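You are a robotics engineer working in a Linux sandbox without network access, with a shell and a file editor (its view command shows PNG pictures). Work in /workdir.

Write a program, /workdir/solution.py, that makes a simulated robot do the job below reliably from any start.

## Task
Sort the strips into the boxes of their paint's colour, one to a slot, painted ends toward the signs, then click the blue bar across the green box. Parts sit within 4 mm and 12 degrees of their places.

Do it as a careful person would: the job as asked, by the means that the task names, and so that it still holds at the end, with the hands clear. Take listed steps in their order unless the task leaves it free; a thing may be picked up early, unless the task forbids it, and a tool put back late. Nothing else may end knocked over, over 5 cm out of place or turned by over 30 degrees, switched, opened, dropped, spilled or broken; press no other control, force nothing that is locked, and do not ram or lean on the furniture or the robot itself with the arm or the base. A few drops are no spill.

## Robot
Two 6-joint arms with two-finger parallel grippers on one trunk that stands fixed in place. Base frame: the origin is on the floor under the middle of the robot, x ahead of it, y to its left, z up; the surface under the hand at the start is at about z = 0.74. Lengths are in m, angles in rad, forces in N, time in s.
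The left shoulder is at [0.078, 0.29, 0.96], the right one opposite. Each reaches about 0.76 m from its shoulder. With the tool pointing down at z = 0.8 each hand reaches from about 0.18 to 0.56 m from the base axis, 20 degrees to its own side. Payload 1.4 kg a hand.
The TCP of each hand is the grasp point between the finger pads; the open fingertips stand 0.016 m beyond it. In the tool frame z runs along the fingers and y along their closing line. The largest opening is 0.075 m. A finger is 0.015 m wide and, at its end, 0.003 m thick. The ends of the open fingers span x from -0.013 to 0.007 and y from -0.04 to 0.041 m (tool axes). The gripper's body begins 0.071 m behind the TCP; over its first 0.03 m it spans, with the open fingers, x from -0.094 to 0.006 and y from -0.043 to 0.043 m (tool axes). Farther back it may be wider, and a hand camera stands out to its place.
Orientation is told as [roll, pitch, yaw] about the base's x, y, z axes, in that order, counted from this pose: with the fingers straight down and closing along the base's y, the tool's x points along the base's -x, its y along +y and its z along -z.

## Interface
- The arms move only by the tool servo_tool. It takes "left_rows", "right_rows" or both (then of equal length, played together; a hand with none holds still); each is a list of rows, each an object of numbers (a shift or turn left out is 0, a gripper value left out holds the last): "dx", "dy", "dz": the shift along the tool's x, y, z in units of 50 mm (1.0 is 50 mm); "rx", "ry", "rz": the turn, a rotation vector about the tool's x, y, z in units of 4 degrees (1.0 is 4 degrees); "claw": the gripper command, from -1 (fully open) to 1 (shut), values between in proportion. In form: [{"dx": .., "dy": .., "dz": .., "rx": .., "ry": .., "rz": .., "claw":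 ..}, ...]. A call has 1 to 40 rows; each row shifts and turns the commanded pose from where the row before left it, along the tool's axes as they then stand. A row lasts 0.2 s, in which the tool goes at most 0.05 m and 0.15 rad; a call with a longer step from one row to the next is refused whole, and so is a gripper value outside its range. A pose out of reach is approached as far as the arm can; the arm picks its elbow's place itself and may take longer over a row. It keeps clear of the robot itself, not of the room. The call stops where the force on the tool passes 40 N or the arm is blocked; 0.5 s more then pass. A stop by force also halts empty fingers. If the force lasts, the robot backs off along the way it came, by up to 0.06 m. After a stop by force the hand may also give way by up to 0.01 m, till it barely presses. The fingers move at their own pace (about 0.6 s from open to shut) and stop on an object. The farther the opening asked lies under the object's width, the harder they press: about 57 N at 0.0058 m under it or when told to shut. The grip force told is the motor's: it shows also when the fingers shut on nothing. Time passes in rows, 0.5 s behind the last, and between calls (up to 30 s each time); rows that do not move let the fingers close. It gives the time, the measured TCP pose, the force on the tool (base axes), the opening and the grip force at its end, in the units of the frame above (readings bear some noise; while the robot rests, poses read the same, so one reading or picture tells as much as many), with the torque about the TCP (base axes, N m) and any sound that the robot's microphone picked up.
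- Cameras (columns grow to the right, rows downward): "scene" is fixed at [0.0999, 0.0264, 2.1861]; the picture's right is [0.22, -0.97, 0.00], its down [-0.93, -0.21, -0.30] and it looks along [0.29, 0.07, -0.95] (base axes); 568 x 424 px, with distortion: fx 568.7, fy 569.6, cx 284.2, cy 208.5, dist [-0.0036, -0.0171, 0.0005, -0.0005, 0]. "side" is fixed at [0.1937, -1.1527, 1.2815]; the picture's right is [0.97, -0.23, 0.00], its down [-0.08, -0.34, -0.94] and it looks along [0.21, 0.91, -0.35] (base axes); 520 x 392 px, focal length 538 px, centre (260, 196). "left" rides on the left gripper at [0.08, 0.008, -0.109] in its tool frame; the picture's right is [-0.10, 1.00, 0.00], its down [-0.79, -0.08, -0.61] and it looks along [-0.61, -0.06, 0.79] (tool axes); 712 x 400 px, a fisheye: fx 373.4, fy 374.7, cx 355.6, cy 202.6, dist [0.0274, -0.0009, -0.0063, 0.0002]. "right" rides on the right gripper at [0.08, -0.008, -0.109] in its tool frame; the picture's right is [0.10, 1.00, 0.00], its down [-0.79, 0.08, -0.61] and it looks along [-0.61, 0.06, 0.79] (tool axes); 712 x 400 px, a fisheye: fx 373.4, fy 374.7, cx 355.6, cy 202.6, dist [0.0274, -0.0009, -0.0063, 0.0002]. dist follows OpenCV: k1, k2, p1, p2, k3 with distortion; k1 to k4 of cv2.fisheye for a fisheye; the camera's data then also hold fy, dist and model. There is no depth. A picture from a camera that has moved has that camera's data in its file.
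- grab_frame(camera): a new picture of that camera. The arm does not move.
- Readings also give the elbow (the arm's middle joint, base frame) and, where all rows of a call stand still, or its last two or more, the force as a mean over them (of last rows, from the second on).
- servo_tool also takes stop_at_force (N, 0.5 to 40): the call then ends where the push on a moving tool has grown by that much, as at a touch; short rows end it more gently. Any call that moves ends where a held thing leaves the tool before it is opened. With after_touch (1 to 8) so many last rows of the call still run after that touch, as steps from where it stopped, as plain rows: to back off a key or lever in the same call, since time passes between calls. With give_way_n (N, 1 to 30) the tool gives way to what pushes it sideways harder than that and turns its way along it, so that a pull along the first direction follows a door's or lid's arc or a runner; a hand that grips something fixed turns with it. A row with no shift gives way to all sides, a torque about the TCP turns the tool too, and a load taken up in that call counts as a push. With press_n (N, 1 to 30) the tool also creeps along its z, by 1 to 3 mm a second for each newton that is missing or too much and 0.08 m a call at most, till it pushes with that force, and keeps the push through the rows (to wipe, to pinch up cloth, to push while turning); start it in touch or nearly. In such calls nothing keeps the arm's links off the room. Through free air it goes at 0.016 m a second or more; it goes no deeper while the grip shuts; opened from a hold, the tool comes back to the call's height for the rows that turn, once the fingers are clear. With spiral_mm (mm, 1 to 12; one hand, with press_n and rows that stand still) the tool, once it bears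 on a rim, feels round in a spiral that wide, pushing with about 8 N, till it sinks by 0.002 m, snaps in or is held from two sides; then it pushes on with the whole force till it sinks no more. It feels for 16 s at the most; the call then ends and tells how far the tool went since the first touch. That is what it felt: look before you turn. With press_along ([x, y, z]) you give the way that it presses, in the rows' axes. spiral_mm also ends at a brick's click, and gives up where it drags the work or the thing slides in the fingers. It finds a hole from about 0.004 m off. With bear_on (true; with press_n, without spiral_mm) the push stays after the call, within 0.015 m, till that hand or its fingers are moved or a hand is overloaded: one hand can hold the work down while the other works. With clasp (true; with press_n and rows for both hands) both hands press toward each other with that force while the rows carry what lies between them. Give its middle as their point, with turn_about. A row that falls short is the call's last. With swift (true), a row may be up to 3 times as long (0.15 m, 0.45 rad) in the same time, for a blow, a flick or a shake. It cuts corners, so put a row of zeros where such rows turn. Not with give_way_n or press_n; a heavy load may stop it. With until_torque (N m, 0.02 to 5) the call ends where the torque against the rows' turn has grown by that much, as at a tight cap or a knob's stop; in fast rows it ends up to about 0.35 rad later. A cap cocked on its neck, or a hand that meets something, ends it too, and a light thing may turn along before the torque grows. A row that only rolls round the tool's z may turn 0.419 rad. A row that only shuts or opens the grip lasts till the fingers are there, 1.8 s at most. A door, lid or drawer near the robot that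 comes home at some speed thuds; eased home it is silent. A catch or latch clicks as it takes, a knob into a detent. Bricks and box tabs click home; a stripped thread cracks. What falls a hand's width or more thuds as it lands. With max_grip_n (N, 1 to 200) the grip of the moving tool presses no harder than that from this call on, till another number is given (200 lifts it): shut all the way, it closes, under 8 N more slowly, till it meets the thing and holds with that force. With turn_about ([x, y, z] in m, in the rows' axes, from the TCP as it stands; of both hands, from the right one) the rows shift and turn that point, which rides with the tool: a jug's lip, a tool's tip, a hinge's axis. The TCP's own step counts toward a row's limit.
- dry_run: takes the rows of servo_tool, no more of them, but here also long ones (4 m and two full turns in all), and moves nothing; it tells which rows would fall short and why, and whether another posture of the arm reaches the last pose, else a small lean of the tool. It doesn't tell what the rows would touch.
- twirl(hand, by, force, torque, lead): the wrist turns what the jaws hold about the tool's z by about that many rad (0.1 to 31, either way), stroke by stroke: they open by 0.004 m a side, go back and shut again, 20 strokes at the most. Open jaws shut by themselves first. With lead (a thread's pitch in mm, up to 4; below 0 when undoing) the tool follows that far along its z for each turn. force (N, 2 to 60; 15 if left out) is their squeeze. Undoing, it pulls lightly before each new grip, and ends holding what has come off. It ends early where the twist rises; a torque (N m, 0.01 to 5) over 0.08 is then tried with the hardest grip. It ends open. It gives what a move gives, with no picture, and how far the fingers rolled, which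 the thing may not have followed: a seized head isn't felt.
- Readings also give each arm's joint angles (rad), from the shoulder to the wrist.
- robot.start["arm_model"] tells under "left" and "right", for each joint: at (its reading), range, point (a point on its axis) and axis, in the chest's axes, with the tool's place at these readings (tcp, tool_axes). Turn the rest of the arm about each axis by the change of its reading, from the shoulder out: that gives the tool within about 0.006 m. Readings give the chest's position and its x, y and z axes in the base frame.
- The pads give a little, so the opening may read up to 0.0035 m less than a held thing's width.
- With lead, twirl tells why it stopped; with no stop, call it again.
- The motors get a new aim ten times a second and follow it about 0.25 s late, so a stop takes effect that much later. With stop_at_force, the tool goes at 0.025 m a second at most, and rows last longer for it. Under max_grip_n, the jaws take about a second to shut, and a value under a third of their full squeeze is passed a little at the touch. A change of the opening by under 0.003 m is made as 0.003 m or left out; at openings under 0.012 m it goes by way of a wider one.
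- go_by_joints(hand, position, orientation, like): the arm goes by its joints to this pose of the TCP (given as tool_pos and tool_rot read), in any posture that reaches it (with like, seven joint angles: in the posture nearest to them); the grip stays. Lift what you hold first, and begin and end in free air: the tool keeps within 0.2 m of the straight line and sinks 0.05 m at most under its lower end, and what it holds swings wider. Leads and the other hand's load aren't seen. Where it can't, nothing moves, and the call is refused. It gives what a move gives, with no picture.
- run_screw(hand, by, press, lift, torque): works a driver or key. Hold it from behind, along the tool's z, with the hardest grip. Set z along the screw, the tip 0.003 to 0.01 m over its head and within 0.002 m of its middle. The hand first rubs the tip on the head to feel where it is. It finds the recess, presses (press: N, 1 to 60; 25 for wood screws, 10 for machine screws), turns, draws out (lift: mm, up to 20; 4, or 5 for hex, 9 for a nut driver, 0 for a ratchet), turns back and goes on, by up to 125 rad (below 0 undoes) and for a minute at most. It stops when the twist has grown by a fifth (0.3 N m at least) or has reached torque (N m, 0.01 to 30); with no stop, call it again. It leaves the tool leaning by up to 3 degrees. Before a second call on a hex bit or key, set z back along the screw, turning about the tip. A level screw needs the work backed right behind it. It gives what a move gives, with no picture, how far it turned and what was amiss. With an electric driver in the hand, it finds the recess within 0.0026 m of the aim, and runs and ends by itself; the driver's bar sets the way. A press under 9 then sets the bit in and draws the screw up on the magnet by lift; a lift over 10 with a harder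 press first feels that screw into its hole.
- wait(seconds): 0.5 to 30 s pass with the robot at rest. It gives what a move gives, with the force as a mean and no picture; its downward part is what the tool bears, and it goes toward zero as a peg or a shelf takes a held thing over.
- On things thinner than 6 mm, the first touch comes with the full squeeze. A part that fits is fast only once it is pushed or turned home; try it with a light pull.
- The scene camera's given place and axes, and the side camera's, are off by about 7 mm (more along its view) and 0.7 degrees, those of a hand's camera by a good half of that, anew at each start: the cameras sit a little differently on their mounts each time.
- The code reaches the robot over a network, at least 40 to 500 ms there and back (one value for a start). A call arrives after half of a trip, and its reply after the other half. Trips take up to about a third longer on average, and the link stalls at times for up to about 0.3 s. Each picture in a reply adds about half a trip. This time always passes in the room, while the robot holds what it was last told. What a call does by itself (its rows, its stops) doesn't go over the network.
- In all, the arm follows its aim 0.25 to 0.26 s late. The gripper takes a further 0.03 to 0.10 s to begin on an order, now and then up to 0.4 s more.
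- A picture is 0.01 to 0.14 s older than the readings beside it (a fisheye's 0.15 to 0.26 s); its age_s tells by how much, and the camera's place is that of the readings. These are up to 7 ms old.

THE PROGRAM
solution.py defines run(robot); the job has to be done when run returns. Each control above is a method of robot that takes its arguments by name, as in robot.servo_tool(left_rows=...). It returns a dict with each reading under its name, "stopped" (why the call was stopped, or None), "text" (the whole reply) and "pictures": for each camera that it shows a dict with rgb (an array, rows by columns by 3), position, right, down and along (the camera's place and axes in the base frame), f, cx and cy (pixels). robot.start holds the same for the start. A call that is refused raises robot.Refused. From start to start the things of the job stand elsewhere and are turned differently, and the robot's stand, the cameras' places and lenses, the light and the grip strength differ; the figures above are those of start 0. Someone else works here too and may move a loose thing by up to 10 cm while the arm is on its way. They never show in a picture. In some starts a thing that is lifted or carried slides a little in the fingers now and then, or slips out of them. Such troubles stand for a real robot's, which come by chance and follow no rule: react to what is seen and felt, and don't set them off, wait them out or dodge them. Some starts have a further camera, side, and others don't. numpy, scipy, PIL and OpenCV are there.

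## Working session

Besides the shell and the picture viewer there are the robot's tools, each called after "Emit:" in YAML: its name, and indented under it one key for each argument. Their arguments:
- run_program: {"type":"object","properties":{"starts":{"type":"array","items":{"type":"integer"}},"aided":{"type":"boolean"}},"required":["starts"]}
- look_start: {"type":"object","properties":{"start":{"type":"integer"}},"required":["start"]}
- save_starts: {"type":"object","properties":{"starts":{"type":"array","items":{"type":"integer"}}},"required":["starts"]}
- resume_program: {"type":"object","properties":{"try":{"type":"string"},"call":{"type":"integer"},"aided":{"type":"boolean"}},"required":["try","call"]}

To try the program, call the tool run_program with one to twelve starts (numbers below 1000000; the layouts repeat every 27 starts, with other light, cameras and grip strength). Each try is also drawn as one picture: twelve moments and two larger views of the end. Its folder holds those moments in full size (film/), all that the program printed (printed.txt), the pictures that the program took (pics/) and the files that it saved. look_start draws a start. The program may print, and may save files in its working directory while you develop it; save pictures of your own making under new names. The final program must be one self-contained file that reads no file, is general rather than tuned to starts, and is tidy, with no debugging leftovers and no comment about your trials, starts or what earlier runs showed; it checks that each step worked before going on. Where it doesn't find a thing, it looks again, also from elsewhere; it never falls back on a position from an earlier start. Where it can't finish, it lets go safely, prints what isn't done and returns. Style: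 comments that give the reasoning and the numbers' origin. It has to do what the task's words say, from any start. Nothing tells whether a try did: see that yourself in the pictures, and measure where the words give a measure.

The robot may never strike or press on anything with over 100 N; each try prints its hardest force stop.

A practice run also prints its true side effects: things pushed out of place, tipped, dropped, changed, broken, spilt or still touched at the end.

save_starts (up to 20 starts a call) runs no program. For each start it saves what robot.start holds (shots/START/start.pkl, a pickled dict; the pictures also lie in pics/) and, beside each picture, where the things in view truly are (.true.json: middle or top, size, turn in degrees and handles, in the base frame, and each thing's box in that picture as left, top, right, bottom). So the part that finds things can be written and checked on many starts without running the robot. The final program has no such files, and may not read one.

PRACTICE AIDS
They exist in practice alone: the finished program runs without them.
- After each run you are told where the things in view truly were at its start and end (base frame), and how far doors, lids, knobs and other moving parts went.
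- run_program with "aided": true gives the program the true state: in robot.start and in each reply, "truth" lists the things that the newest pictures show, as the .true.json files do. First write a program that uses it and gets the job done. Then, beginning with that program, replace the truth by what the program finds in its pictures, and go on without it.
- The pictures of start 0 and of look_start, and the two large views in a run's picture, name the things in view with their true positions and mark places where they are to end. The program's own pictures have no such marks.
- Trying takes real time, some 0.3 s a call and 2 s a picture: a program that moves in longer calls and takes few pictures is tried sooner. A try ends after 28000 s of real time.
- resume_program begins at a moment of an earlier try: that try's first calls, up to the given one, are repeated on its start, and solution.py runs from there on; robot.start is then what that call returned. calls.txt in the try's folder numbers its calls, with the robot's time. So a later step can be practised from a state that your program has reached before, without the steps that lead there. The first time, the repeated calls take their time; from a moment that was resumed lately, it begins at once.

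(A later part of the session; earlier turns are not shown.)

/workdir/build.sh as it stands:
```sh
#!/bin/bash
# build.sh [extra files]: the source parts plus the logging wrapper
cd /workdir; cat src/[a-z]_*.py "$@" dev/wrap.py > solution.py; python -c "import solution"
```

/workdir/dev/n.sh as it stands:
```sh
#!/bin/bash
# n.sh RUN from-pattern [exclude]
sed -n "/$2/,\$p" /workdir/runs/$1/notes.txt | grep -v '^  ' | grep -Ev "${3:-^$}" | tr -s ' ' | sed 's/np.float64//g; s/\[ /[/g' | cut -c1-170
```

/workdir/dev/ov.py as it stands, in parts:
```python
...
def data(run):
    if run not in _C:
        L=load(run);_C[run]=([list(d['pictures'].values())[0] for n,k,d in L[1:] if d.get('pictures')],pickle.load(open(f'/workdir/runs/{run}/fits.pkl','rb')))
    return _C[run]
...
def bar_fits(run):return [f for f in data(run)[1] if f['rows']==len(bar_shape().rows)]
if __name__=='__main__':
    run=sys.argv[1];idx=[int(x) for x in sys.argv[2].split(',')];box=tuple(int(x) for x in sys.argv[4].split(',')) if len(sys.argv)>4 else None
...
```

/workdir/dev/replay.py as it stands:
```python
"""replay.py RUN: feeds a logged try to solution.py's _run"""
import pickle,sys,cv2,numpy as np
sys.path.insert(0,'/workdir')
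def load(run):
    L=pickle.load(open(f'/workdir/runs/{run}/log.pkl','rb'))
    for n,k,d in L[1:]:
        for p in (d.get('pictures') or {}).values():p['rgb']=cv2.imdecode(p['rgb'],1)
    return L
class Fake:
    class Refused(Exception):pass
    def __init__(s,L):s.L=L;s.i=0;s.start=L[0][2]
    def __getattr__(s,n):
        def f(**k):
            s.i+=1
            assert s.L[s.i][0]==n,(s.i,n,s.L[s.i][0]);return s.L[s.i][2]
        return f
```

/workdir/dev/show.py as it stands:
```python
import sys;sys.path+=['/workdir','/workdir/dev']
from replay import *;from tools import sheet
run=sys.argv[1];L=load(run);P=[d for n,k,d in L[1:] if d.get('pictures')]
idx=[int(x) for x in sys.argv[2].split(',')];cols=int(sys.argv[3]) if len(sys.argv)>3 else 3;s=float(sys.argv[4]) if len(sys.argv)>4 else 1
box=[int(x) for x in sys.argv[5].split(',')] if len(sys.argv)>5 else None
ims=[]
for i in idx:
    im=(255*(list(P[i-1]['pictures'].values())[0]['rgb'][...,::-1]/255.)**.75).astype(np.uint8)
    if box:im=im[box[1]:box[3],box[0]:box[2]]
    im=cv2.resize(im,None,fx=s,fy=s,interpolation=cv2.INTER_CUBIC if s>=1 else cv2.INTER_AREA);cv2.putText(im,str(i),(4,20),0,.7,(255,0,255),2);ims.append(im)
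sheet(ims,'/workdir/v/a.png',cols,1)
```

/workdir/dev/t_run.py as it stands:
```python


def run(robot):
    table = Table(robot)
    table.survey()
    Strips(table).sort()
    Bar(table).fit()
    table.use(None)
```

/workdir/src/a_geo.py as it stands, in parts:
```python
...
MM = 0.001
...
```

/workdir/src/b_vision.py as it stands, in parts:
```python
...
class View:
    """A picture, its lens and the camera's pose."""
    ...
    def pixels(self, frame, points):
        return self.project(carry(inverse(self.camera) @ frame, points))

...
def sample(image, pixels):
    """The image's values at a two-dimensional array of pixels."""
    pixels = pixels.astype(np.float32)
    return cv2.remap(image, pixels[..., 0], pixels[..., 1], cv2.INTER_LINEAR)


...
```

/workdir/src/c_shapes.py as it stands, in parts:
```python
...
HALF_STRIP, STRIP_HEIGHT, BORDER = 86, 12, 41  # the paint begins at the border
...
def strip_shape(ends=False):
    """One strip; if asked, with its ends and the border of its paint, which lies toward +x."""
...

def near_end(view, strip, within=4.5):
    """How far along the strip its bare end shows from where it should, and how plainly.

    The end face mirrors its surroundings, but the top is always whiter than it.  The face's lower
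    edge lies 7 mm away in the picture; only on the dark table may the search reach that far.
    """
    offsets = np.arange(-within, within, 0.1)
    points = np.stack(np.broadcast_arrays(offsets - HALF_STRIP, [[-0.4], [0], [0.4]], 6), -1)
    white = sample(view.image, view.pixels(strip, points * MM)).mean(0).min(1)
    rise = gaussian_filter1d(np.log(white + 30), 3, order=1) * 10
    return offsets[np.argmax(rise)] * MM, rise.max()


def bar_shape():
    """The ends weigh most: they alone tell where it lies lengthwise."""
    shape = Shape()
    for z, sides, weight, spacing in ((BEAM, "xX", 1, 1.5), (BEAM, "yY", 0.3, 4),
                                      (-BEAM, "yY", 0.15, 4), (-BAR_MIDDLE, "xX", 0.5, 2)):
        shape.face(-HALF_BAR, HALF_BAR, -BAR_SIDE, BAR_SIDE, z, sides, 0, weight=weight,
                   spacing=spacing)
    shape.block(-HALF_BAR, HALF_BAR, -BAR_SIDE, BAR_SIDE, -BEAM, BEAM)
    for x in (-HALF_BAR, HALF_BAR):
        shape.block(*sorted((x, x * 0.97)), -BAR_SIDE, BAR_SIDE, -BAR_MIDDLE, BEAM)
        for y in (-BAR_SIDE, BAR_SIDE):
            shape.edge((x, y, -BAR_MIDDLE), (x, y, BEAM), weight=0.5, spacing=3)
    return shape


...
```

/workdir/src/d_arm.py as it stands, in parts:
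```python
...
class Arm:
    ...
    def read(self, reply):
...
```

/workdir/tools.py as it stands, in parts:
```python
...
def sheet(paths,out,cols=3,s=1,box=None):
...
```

```bash
cd /workdir; grep -n -E 'TROUBLE|=====' runs/022_start205/notes.txt | cut -c1-120; dev/n.sh 022_start205 '^\[7[0-9] ' 'press' | head -120
```

```text
28:[16 77] ===== left yellow True 196.0 left 20.0
43:[22 108] ===== left yellow True 174.0 left 20.0
58:[28 139] ===== left yellow True 152.0 left 20.0
79:[36 176] ===== left yellow False 130.0 left 20.0
115:[47 250] ===== left green True 77.0 left 20.0
135:[55 292] ===== left green True 55.0 left 20.0
153:[62 326] ===== left green True 33.0 left 20.0
168:[68 358] ===== left green False 11.0 left 20.0
201:[78 438] ===== right green True -77.0 right 20.0
216:[84 474] ===== right green True -55.0 right 20.0
241:[94 515] ===== right green True -33.0 right 20.0
258:[101 546] TROUBLE Trouble('the strip has moved in the fingers')
298:[113 615] TROUBLE Trouble('the strip has moved in the fingers')
350:[130 698] TROUBLE Trouble('the strip has moved in the fingers')
365:[134 731] TROUBLE Moved('the strip does not stand where it was put')
[70 368] rack 0.89 [-0.35 0.04 0.13 1. 1.77 -0.69]
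[70 368] at 0 [0.49 1.03 0.94 0.57 1.2 1.15]
[70 368] end -0.0 0.08
[70 371] free place [284.34 286.77] -90.0 0.15
[70 385] stands [-0.72 -0.69 -0.41 0.36 6.42 1.05] [-0.2 0.1 5.3]
[71 400] standing 1.0 [-1.74 -0.15 -0.57 0.03 -22.02 7.64]
[71 400] at 18.0 [1.39 1.07 0.66 1.67 0.81 1.46]
[72 403] standing 1.0 [-0.72 -0.19 -0.9 0.05 -14.95 8.49]
[72 403] at 0 [1.14 0.33 1.6 1.23 0.35 1.33]
[73 406] touched 1.0 [-2.35 -0.1 -0.08 0.1 -4.88 4.96]
[73 406] touched 1.0 [-1.99 -0.14 -0.4 0.16 -7.01 5.3 ]
[73 406] touched 1.0 [-2.06 -0.13 -0.33 0.23 -6.57 5.24]
[73 406] end -0.1 0.93
[74 418] boxes 0.91 [0.69 0.66 -0.03 2.96 -0.93 2.16]
[74 418] held 1.0 [-0.35 5.31] -0.0 0.43
[75 426] boxes 0.89 [-0.45 -1.4 0.64 -1.63 -0.8 -0.63]
[75 426] held 1.0 [-0.35 -5.58] -0.0 0.8
[75 426] steer [0.15 3.44 -1.13 0.08 3.15 -0.05] [5.1 -2.4 -0.7]
[76 428] boxes 0.9 [-0.4 0.38 -1.29 -0.26 0.72 -1.27]
[76 428] held 1.0 [-0.05 -0.75] -0.0 0.67
[76 428] steer [-0.04 -0.39 1.22 -0.13 -0.45 2.51] [-1. 3.4 0.3]
[77 431] boxes 0.87 [0.74 0.41 0.6 -1.1 1.01 1.27]
[77 431] seat [-0.63 -0.11 -0. -0.63 0.11 0.52] [-3.9 3.1 1.8]
[78 438] boxes 0.89 [-0.17 -0.17 0.34 0.54 -1.12 -1.39]
[78 438] seated 1.0
[78 438] ===== right green True -77.0 right 20.0
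[79 450] rack 0.97 [-1.29 -0.64 -0.62 3.96 0.86 -3.01]
[79 450] at 20.0 [1.2 1.01 3.26 1.11 0.82 3.53]
[80 452] rack 0.96 [-0.31 -0.56 -0.37 -0.48 -0.96 -2.45]
[80 452] at 0 [0.77 1.11 0.13 0.76 1.15 0.15]
[80 452] end 0.1 0.91
[81 460] boxes 0.84 [0.14 -0.58 -0.37 3.7 -1.41 -2.26]
[81 460] held 1.0 [0.99 1.47] -0.0 0.56
[82 464] boxes 0.82 [0.24 1.01 1.45 1.98 -3.44 1.64]
[82 464] held 0.94 [0.06 1.06] -0.0 1.13
[82 464] steer [0.44 -0.83 -0.71 0.45 -0.77 -0.87] [3. 1.8 -1.6]
[83 468] boxes 0.82 [-0.68 -0.12 -1.37 -0.62 2.11 -0.4 ]
[83 468] seat [1.26 0.29 1.94 1.25 0.18 2.9 ] [-2.9 -1.3 0.1]
[84 474] boxes 0.85 [1.39 -0.17 0.56 -1.81 -2.04 -0.61]
[84 474] seated 1.0
[84 474] ===== right green True -55.0 right 20.0
[85 480] rack 0.98 [0.71 -0.27 0.42 -2.03 1.03 0.73]
[85 480] at 20.0 [3.72 0.67 1.2 3.72 0.68 1.18]
[86 483] rack 0.96 [-0.04 0.27 0.06 0.82 0.36 -0.37]
[86 483] at 0 [0.03 0.31 2.06 0.03 0.26 2.22]
[87 485] rack 0.97 [-1.08 -0.03 -0.58 0.02 -0.11 -0.02]
[87 485] at 0 [3.79 0.1 2.39 3.65 0.06 2.78]
[88 487] rack 0.96 [1.44 0.1 0.82 0.17 -3.08 0.38]
[88 487] at 0 [2.07 0.48 1.41 2.01 0.43 1.59]
[88 487] end 0.1 0.97
[89 496] boxes 0.85 [-1.14 -0.64 -0.85 0.55 3.22 -1.34]
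[89 496] held 0.94 [-0.43 2.09] 0.3 0.46
[90 501] boxes 0.83 [0.19 1.26 2.05 3.36 -3.43 2.31]
[90 501] held 1.0 [-0.05 -0.95] 0.3 0.84
[90 501] steer [0.04 -1.81 -1.91 0.04 -3.01 -2.16] [3.6 1.4 -1.6]
[91 503] boxes 0.84 [-0.1 -0.5 -1.59 -1.99 2.47 -0.8 ]
[91 503] held 0.94 [0.06 0.74] 0.3 0.75
[91 503] steer [-0.1 1.24 -0.34 -0.14 0.96 0.27] [2.6 1.5 -1.9]
[92 505] boxes 0.84 [-0.17 -0.73 -0.59 0.45 -0.79 0.43]
[92 505] held 1.0 [-0.11 -1.25] 0.3 0.75
[92 505] steer [0.46 0.59 1.13 0.45 0.78 1.32] [-1.4 -1. -0.3]
[93 509] boxes 0.84 [0.29 -0.1 0.37 -1.53 -0.78 -2.36]
[93 509] seat [1.35 -0.16 0.19 1.35 -0.32 -0.02] [-1. 0.7 0.5]
[94 515] boxes 0.88 [0.55 2.34 0.76 0.81 -0.42 5.27]
[94 515] seated 1.0
[94 515] ===== right green True -33.0 right 20.0
[95 522] rack 0.98 [-0.41 -0.16 -0.42 -0.56 4.14 1.17]
[95 522] at 20.0 [0.5 1.52 0.41 0.54 1.54 0.28]
[96 524] rack 0.96 [-0.13 0.36 0.17 0.06 -1.35 0.1 ]
[96 524] at 0 [0.66 1.17 0.49 0.6 1.37 0.66]
[97 526] rack 0.95 [-0.5 -0.3 -0.29 -0.32 1.14 0.23]
[97 526] at 0 [0.31 0.18 0.54 0.32 0.09 0.56]
[97 526] end 0.1 1.03
[98 535] boxes 0.89 [-0.93 -2.03 -1. -0.9 2.07 -4.58]
[98 535] held 0.84 [0.17 0.79] -0.0 0.77
[99 539] boxes 0.85 [0.29 1.35 2.06 4.17 -1.77 0.5 ]
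[99 539] held 0.89 [0.04 0.08] -0.1 1.16
[99 539] steer [0.07 -0.8 -0.65 0.07 -0.95 -0.57] [4. 1.4 -1.6]
[100 543] boxes 0.83 [-0.44 -0.9 -1.98 -0.96 0.84 -0.2 ]
[100 543] seat [1.27 0.58 3.3 1.26 0.94 3.96] [-3.2 -3.1 -0.4]
[101 546] boxes 0.88 [0.58 0.32 0.46 -1.58 -0.04 0.56]
[101 546] held 1.0 [-0.22 2.72] -2.7 0.33
[101 546] TROUBLE Trouble('the strip has moved in the fingers')
[101 549] free place [283.64 49.3 ] 90.0 0.98
[101 560] stands [-4.44 2.63 0.15 12.64 14.95 -2.19] [0.4 0.4 4.8]
[102 570] standing 1.0 [4.35 -0.19 -0.38 0. -37.09 -4.78]
[102 570] at 18.0 [2.97 1.45 3.26 2.52 1.14 1.96]
[103 572] standing 1.0 [4.43 -0.22 0.12 -0.01 -35.23 -4.16]
[103 572] at 0 [1.12 0.11 0.47 1.07 0.14 0.61]
[104 575] touched 0.79 [2.74 0.12 2.67 -0.08 -48.07 -2.3 ]
[104 575] touched 0.93 [-4.42 0.1 2.74 -0.14 -19.63 0.62]
[104 575] touched 0.86 [-9.53 0.16 1.96 -0.11 -46.35 -1.87]
[104 575] end 0.5 1.21
[105 585] boxes 0.88 [-0.1 -0.82 -0.58 -1.32 0.86 -0.49]
[105 585] held 0.74 [0.39 -12.72] -0.2 0.31
[106 596] boxes 0.86 [1.82 -0.91 1.83 2.34 -3.67 -3.61]
[106 596] held 0.78 [-0.12 0.27] -0.3 0.31
[106 596] steer [-2.81 -2.64 -1.18 -2.75 -2.47 -2.38] [0.1 1.6 1.5]
[107 598] boxes 0.86 [0.09 -0.38 -0.52 -0.48 -0.49 -0.35]
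[107 598] held 0.85 [-0.01 -0.2 ] -0.2 0.26
[107 598] steer [-2.82 -2.14 -0.65 -2.76 -2.26 -1.88] [0.2 1.3 -1.5]
[108 600] boxes 0.87 [0.71 -0.42 -0.59 -1.53 -2.82 -0.8 ]
[108 600] held 0.81 [0.07 -0.19] -0.2 0.4
[108 600] steer [-2.8 -1.01 2.02 -2.72 -1.07 0.39] [-5.9 -2.8 -1.5]
[109 603] boxes 0.86 [-0.66 -0.13 -0.67 -1.04 4.5 0.1 ]
[109 603] held 0.81 [0.02 2.19] -0.2 0.32
[109 603] steer [-2.81 -1.34 -0.9 -2.77 -1.21 -1.57] [-5.3 -2.2 -2.6]
[110 605] boxes 0.87 [0.15 0.18 0.13 1.32 -2.4 0.5 ]
[110 605] held 0.77 [0.06 0.76] -0.2 0.32
[110 605] steer [-2.79 -1.41 -0.74 -2.73 -1.18 -1.75] [-9. -1.7 1.8]
[111 607] boxes 0.86 [0.1 -0.05 0.37 0.73 0.14 -0.48]
[111 607] held 0.81 [-0.01 -0.04] -0.3 0.29
[111 607] steer [-2.78 -1.38 -1.3 -2.71 -1.14 -2.58] [-3.5 1.8 3.4]
[112 612] boxes 0.83 [-1.41 0.13 -2.08 -4.7 2.95 3.27]
[112 612] seat [-3.87 -0.46 6.18 -3.9 -1.02 3.72] [-7.3 -0.3 10.9]
[113 615] boxes 0.87 [0.64 0.15 1.87 4.91 1.46 -3.14]
[113 615] held 0.65 [0.16 17.65] 4.1 0.7
[113 615] TROUBLE Trouble('the strip has moved in the fingers')
[113 618] free place [284.95 47.04] 90.0 0.96
[113 632] stands [3.77 -7.03 2.72 -25.14 -8.96 -7.9 ] [0.9 0.8 0.4]
```

View /workdir/runs/022_start212/film.png

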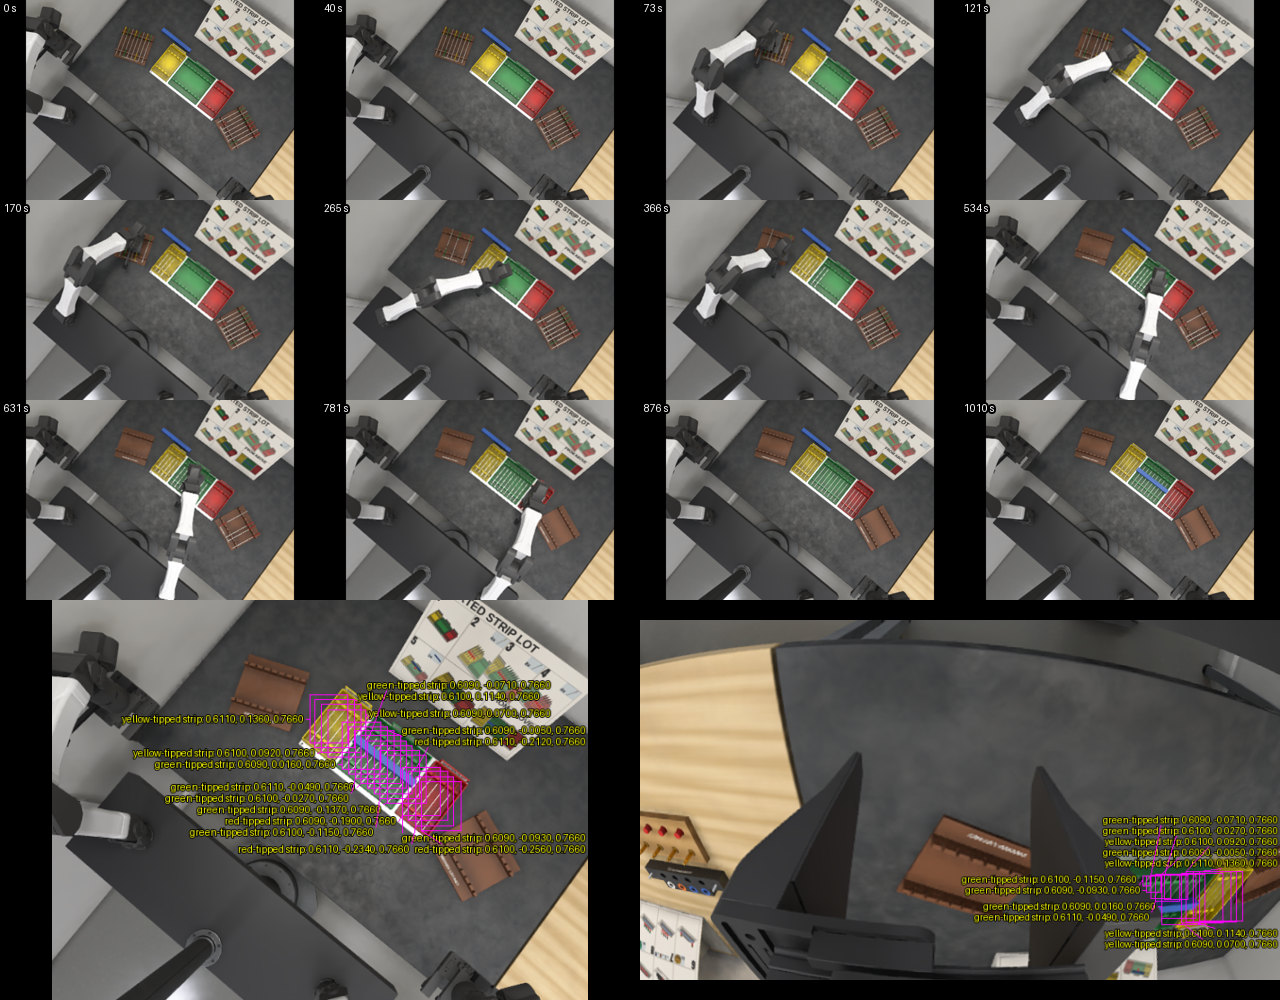

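```bash
cd /workdir; python dev/show.py 022_start205 73,103,104,105,101,100 2 1; dev/n.sh 022_start205 '^\[113 ' 'press|boxes' | head -60
```

```text
[113 615] held 0.65 [0.16 17.65] 4.1 0.7
[113 615] TROUBLE Trouble('the strip has moved in the fingers')
[113 618] free place [284.95 47.04] 90.0 0.96
[113 632] stands [3.77 -7.03 2.72 -25.14 -8.96 -7.9 ] [0.9 0.8 0.4]
[114 641] standing 0.91 [13.23 -0.21 0.05 -0. -24.27 4.95]
[114 641] at 18.0 [9.85 4.08 0.74 9.67 4.32 1.25]
[115 643] standing 1.0 [12.7 0.31 -0.05 0. -26.32 4.07]
[115 643] at 18.0 [4.52 3.41 0.93 4.44 3.36 1.16]
[116 645] standing 1.0 [12.19 -0.91 -0.01 0.01 -32.36 4.37]
[116 645] at 18.0 [0.46 0.23 0.18 0.52 0.15 0. ]
[117 647] standing 1.0 [11.4 -0.48 0.73 -0.02 -26.05 4.17]
[117 647] at 0 [2.47 1.32 0.36 2.34 1.25 0.73]
[118 649] standing 1.0 [12.34 -0.31 -0.2 0.02 -31.27 2.38]
[118 649] at 0 [1.35 0.7 0.32 1.28 0.6 0.12]
[119 652] touched 1.0 [7.99 -0.79 2.76 -0.09 -4.03 5.23]
[119 652] touched 0.76 [-5.73 -0.77 1.89 -0.1 -9.96 4.99]
[119 652] touched 0.76 [-5.81 -0.79 1.98 -0.13 -9.35 5.04]
[119 652] end 0.5 1.12
[120 662] held 0.73 [-0.17 -2.83] -0.0 1.06
[121 674] held 0.65 [0.36 24.68] 0.2 0.28
[121 674] steer [1.98 -1.29 -1.46 1.92 1.3 -1. ] [3.7 2.2 0.7]
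[122 676] held 0.58 [0.09 3.06] 0.3 0.24
[122 676] steer [-1.18 -1.33 -0.68 -1.14 -1.07 -1.46] [0.9 -0.6 -0.9]
[123 678] held 0.61 [-0.23 -3.59] 0.2 0.32
[123 678] steer [-1.54 -1.3 -0.44 -1.49 -1.72 -1.35] [2.9 1.4 -1.1]
[124 680] held 0.66 [-0.03 -0.13] 0.3 0.3
[124 680] steer [-1.16 -1.24 -0.26 -1.12 -1.46 -0.99] [1. 0.3 -0.3]
[125 682] held 0.66 [0.48 6.61] 0.2 0.35
[125 682] steer [0.08 -0.65 0.85 0.1 0.29 0.53] [-1.2 -0.8 -1.3]
[126 685] seat [-1.25 -0.62 14.74 -1.26 0.13 14.8 ] [-7.9 -2. 21.7]
[127 688] held 0.69 [-0.48 -3.24] 0.3 0.3
[128 692] held 0.69 [0.19 2.55] 0.3 0.31
[128 692] steer [-1.66 -0.78 -0.76 -1.61 -0.37 -1.55] [2.9 2. 0.2]
[129 696] seat [-1.26 -0.55 14.27 -1.26 -0.42 14.84] [-7.9 -3.7 17.3]
[130 698] held 0.62 [-0.08 -1.52] 2.9 0.37
[130 698] TROUBLE Trouble('the strip has moved in the fingers')
[130 702] free place [283.47 49.22] 90.0 0.98
[130 716] stands [-0.25 3.91 0.87 15.55 7.04 -2.95] [-0.6 -0.7 5.1]
[131 725] standing 0.75 [-14.47 -0.23 -0.07 0. -27.93 -29.85]
[131 725] at 18.0 [14.24 1.05 0.63 14.61 0.1 1.75]
[132 727] standing 0.73 [-13.91 0.3 -1. 0.89 41.3 -19.52]
[132 727] at 18.0 [1.97 1.78 1.65 3. 2.14 0.91]
[133 729] standing 0.78 [-35.09 1.19 0.18 -0.31 -54.33 -31.17]
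[133 729] at 0 [23.26 3.16 0.51 24.33 2.72 2.94]
[134 731] standing 0.64 [-38.69 0.03 -0.3 -0.55 -62.01 -26.98]
[134 731] TROUBLE Moved('the strip does not stand where it was put')
[134 731] Traceback (most recent call last):
<run_path>.Moved: the strip does not stand where it was put
```

View /workdir/v/a.png

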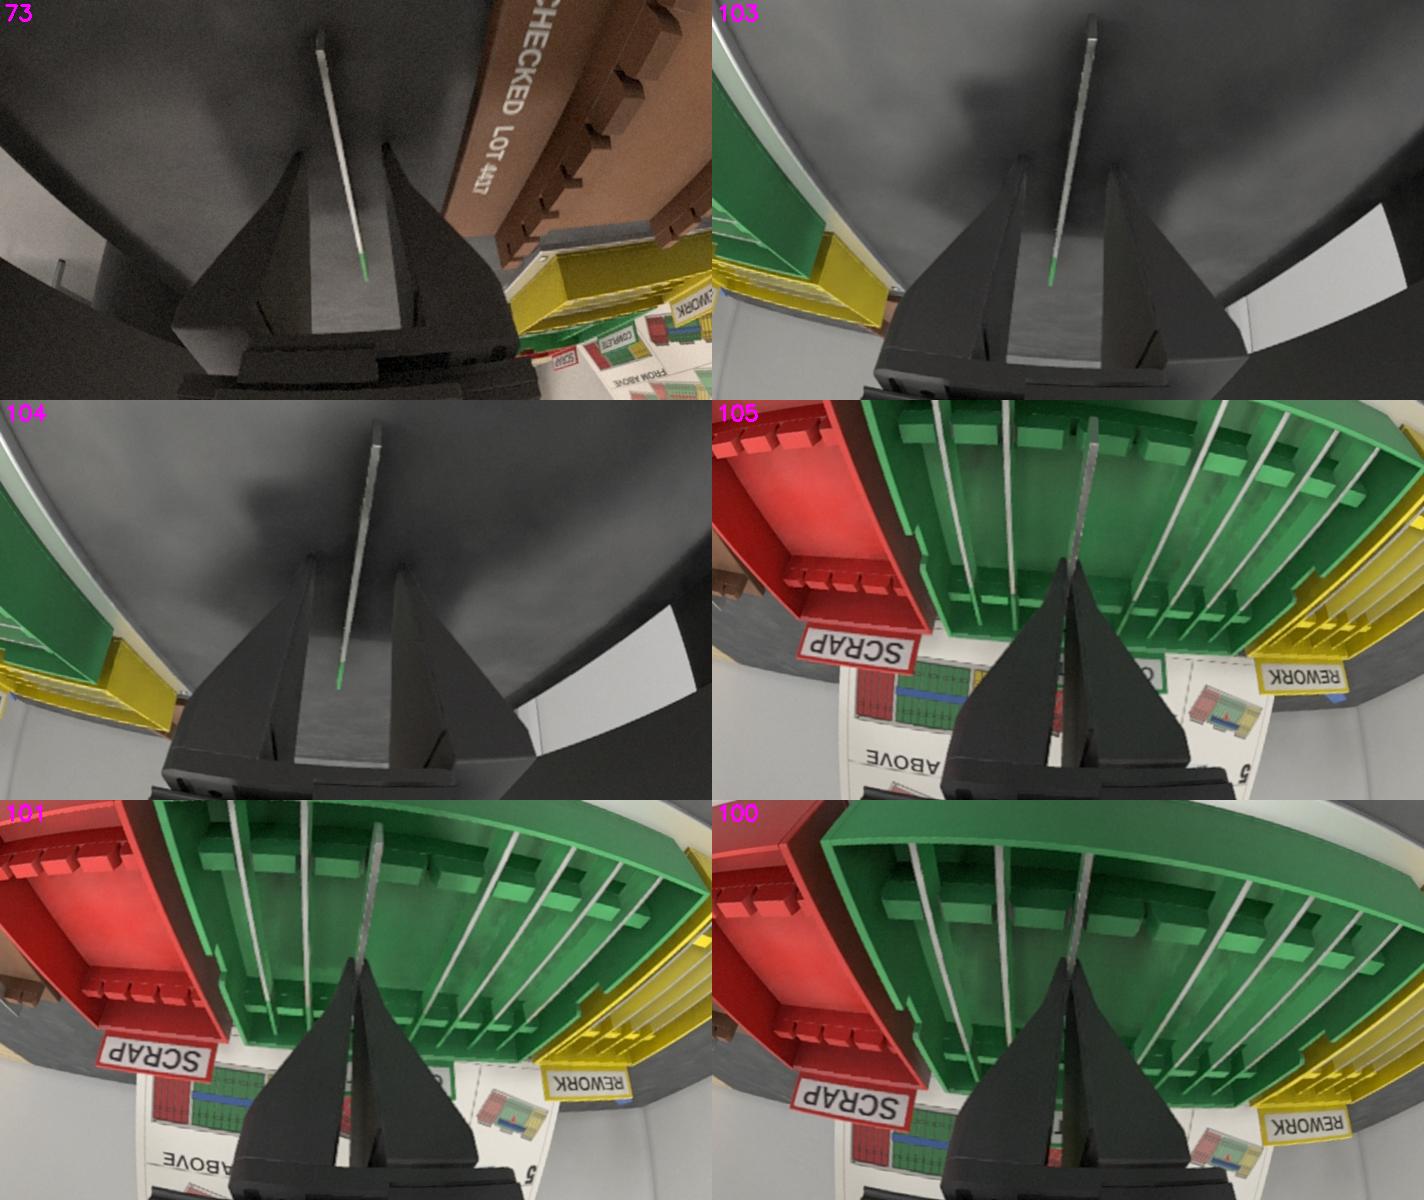

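```bash
cd /workdir/dev; cat replay.py | head -40; cat > ends.py <<'E'
"""rectified near ends of all held / standing fits"""
from har import *
from ov import data
sys.path.append('/workdir');from tools import sheet
n1=len(strip_shape().rows);n2=len(strip_shape(True).rows)
def items(run,kind):
    P,F=data(run);by={}
    for f in F:
        if f['rows']==kind and (f['pic'] not in by or f['share']>by[f['pic']]['share']):by[f['pic']]=f
    for i,f in by.items():yield i,View(P[i-1],f['camera']),f['frame'],f['share']
def rect(v,frame,lo=-14,hi=10,s=6):
    x,y=np.mgrid[lo:hi:1/s,-3:3:1/s]
    im=sample(v.rgb,v.pixels(frame,np.stack([x-86,y,np.full_like(x,6)],-1)*MM))
    im=(255*(im[...,::-1]/255.)**.7).astype(np.uint8).copy()
    im[int(-lo*s),:6]=(255,0,255);im[int(-lo*s),-6:]=(255,0,255)
    return im
if __name__=='__main__':
    ims=[]
    for run in sys.argv[2:]:
        for i,v,fr,sh in items(run,n1 if sys.argv[1]=='held' else n2):
            im=rect(v,fr);o,p=near_end(v,fr);im[int((14+o/MM)*6),:10]=(0,255,255) if abs(o)<1.3*MM else (0,0,255)
            im=np.pad(im,((14,2),(1,1),(0,0)));cv2.putText(im,str(i),(2,11),0,.4,(255,255,255),1);ims.append(im)
    sheet(ims,'/workdir/v/a.png',36,1);print(len(ims))
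E
python ends.py held 022_start200 022_start205 022_start212 022_start216
```

```text
"""replay.py RUN: feeds a logged try to solution.py's _run"""
import pickle,sys,cv2,numpy as np
sys.path.insert(0,'/workdir')
def load(run):
    L=pickle.load(open(f'/workdir/runs/{run}/log.pkl','rb'))
    for n,k,d in L[1:]:
        for p in (d.get('pictures') or {}).values():p['rgb']=cv2.imdecode(p['rgb'],1)
    return L
class Fake:
    class Refused(Exception):pass
    def __init__(s,L):s.L=L;s.i=0;s.start=L[0][2]
    def __getattr__(s,n):
        def f(**k):
            s.i+=1
            assert s.L[s.i][0]==n,(s.i,n,s.L[s.i][0]);return s.L[s.i][2]
        return f
167
```

View /workdir/v/a.png

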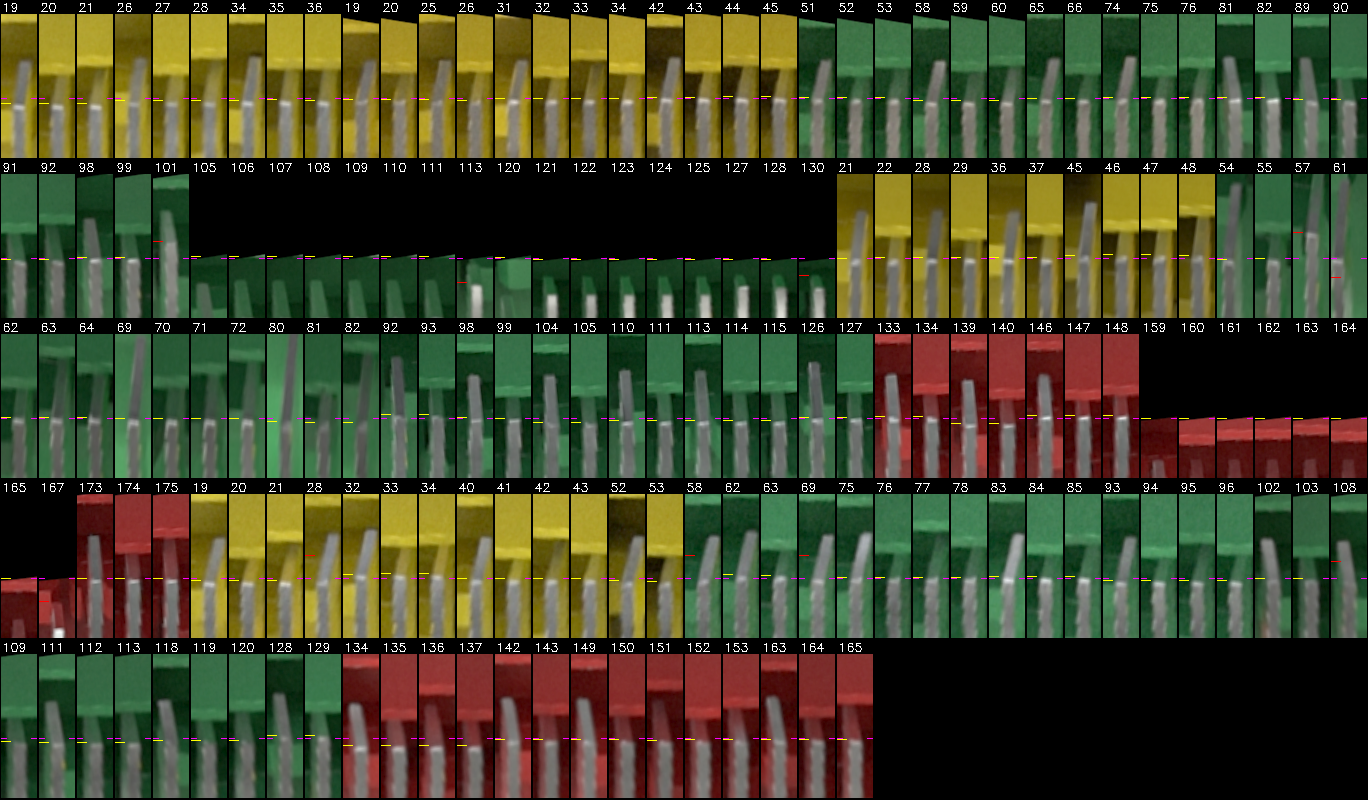

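```bash
cd /workdir; cp -r src old/src_022; python - <<'E'
import re
p='src/b_vision.py';s=open(p).read()
s=s.replace('''    return cv2.remap(image, pixels[..., 0], pixels[..., 1], cv2.INTER_LINEAR)''','''    return cv2.remap(image, pixels[..., 0], pixels[..., 1], cv2.INTER_LINEAR,
                     borderMode=cv2.BORDER_REPLICATE)  # or the border would show as an edge''')
open(p,'w').write(s)
p='src/c_shapes.py';s=open(p).read()
a=s.index('def near_end');b=s.index('def bar_shape')
s=s[:a]+'''def near_end(view, strip, within=4.5):
    """How far along the strip its bare end shows from where it should, and how plainly.

    The end face mirrors its surroundings.  If they are dark or coloured, the whiteness rises at
    its upper edge; else it rises at the lower one, which counts less, for a rim may hide it.
    """
    offsets, rise = np.arange(-within, within, 0.1), 0
    for z, weight in ((6, 1), (-6, 0.6)):
        points = np.stack(np.broadcast_arrays(offsets - HALF_STRIP, [[-0.4], [0], [0.4]], z), -1)
        white = sample(view.image, view.pixels(strip, points * MM)).mean(0).min(1)
        rise += 10 * weight * gaussian_filter1d(np.log(white + 30), 3, order=1).clip(0)
    return offsets[np.argmax(rise)] * MM, rise.max()


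'''+s[b:]
open(p,'w').write(s)
E
./build.sh dev/t_run.py; cd dev; cat > t20.py <<'E'
from ends import *
for run in sys.argv[1:]:
    out=[]
    for i,v,fr,sh in items(run,n1):
        o,p=near_end(v,fr);out.append(f'{i}:{o*1000:.1f}/{p:.2f}'+('!' if abs(o)>1.3*MM else ''))
    print(run,' '.join(out))
    out=[]
    for i,v,fr,sh in items(run,n2):
        o,p=near_end(v,fr,14);out.append(f'{i}:{o*1000:.1f}/{p:.2f}')
    print('  standing',' '.join(out))
E
python t20.py 022_start200 022_start205 022_start212 022_start216;python ends.py stand 022_start200 022_start205 022_start212 022_start216
```

```text
022_start200 19:1.0/1.22 20:1.0/0.85 21:0.9/0.90 26:0.6/0.86 27:0.5/0.63 28:0.5/0.56 34:0.6/1.02 35:0.4/0.89 36:0.4/0.87
  standing 
022_start205 19:0.3/0.77 20:0.3/0.67 25:0.5/0.79 26:0.5/0.57 31:0.2/1.24 32:0.1/0.88 33:0.1/0.83 34:0.1/0.90 42:-0.0/1.20 43:-0.1/0.97 44:-0.2/1.01 45:-0.1/0.99 51:0.1/0.71 52:-0.0/0.72 53:-0.0/0.75 58:0.5/1.23 59:0.5/0.87 60:0.5/0.49 65:0.2/1.04 66:0.1/0.84 74:0.2/1.08 75:-0.0/0.80 76:-0.0/0.72 81:-0.0/1.14 82:-0.0/1.13 89:0.4/0.95 90:0.3/0.85 91:0.3/0.75 92:0.2/0.80 98:-0.0/1.16 99:-0.1/1.16 101:-1.2/0.43 105:4.1/0.28! 106:3.8/0.13! 107:3.8/0.12! 108:3.8/0.11! 109:3.7/0.11! 110:3.7/0.11! 111:3.9/0.12! 113:4.1/0.70! 120:0.2/0.26 121:3.1/0.21! 122:3.1/0.23! 123:3.0/0.22! 124:3.1/0.22! 125:3.0/0.31! 127:2.9/0.25! 128:2.8/0.20! 130:2.9/0.37!
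  standing 39:0.4/0.81 40:-0.1/0.94 71:1.5/0.80 72:-0.1/0.78 102:-0.1/0.88 103:-0.1/0.99 114:-1.2/0.64 115:-6.0/0.19 116:-0.1/0.78 117:-0.1/1.10 118:-0.1/0.35 131:9.7/0.01 132:-0.1/0.02 133:-3.9/0.01 134:7.4/0.03
022_start212 21:0.2/0.77 22:-0.0/0.80 28:-0.0/1.09 29:-0.1/1.04 36:0.1/1.00 37:-0.1/0.86 45:-0.3/1.01 46:-0.5/0.70 47:-0.5/0.70 48:-0.4/0.55 54:0.4/0.37 55:0.1/0.75 57:-4.2/0.34! 61:1.3/0.19 62:-0.1/0.74 63:-0.1/0.66 64:-0.1/0.65 69:0.1/0.75 70:0.1/0.87 71:0.1/0.74 72:0.1/0.72 80:-3.7/0.30! 81:0.8/0.26 82:0.7/0.26 92:-0.4/0.82 93:-0.5/0.71 98:0.1/0.99 99:0.1/0.94 104:0.8/0.82 105:0.8/0.62 110:0.6/1.26 111:0.5/0.92 113:0.6/0.92 114:0.5/0.90 115:0.5/0.93 126:0.1/1.26 127:-0.1/1.03 133:-0.1/1.16 134:-0.3/0.98 139:1.0/1.21 140:0.9/0.95 146:-0.4/1.13 147:-0.4/1.38 148:-0.4/1.29 159:2.7/0.03! 160:2.6/0.15! 161:1.8/0.24! 162:1.7/0.23! 163:0.9/0.19 164:2.0/0.27! 165:0.4/0.22 167:4.0/0.50! 173:0.2/1.22 174:0.1/0.97 175:0.1/0.94
  standing 42:-0.1/0.94 43:-0.1/0.66 58:-0.1/1.07 59:-0.3/1.03 87:-0.1/0.59 88:-5.4/0.77 89:-4.1/0.82 90:-0.1/1.04 120:1.5/1.02 121:-0.1/0.82 122:-0.1/0.88 123:-0.1/1.01 124:-0.1/1.20 153:-11.4/0.15 154:-0.1/0.98 155:-0.1/0.98 156:-0.1/1.20 157:-0.1/1.25 168:-0.1/0.54 169:-0.0/0.96 170:-0.0/0.91 171:-0.1/0.86
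022_start216 19:0.6/1.16 20:0.4/0.95 21:0.4/0.95 28:0.3/0.77 32:-0.6/1.01 33:-0.7/0.84 34:-0.7/0.86 40:0.3/1.10 41:0.1/0.93 42:0.1/0.93 43:0.1/0.89 52:0.7/1.08 53:0.6/0.67 58:0.3/0.86 62:-0.3/0.82 63:-0.4/0.77 69:0.1/1.03 75:-0.0/0.91 76:-0.1/0.78 77:-0.1/0.73 78:-0.1/0.78 83:-0.0/0.97 84:-0.2/1.05 85:-0.1/1.14 93:0.6/1.10 94:0.4/0.91 95:0.4/0.87 96:0.4/0.86 102:0.2/0.79 103:0.1/0.64 108:0.7/0.62 109:0.6/0.46 111:0.8/0.75 112:0.7/0.60 113:0.7/0.80 118:0.6/0.75 119:0.5/0.44 120:0.6/0.42 128:-0.3/0.70 129:-0.4/0.63 134:1.3/1.08 135:1.2/0.79 136:1.3/0.96 137:1.2/0.93 142:0.3/0.86 143:0.3/0.78 149:0.4/0.80 150:0.3/0.66 151:0.4/0.84 152:0.3/0.66 153:0.3/0.44 163:0.2/0.88 164:0.2/0.83 165:0.1/0.90
  standing 29:-0.1/1.02 30:-0.1/0.54 49:-0.1/0.91 50:-0.1/1.07 59:-0.2/1.06 60:-0.1/0.56 70:-0.4/0.62 71:-0.1/0.69 72:-0.1/0.88 73:-0.2/1.04 90:-0.0/0.62 91:-0.1/0.47 125:1.7/0.98 126:-0.0/0.71 159:-7.1/0.16 160:-0.1/0.86 161:-0.1/0.79
54
```

View /workdir/v/a.png

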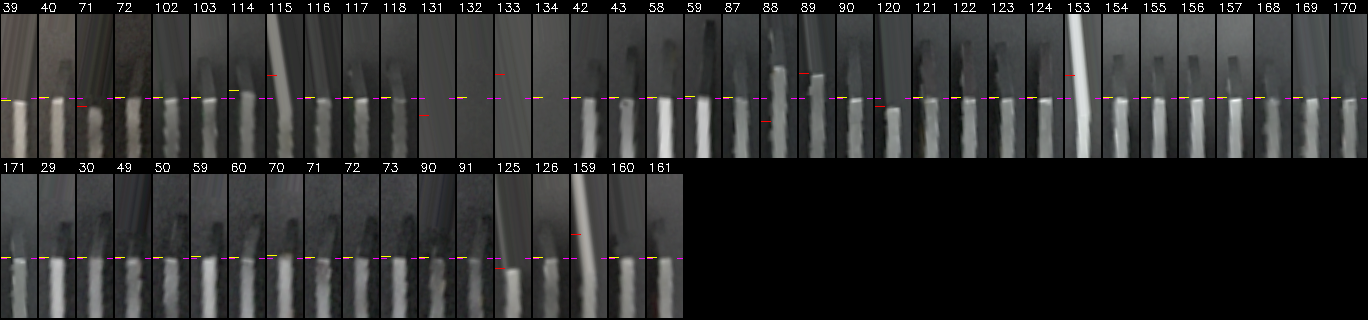

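```bash
cd /workdir; python dev/show.py 022_start205 130,131,132,133,134,114 2 1
```

```text
(no output)
```

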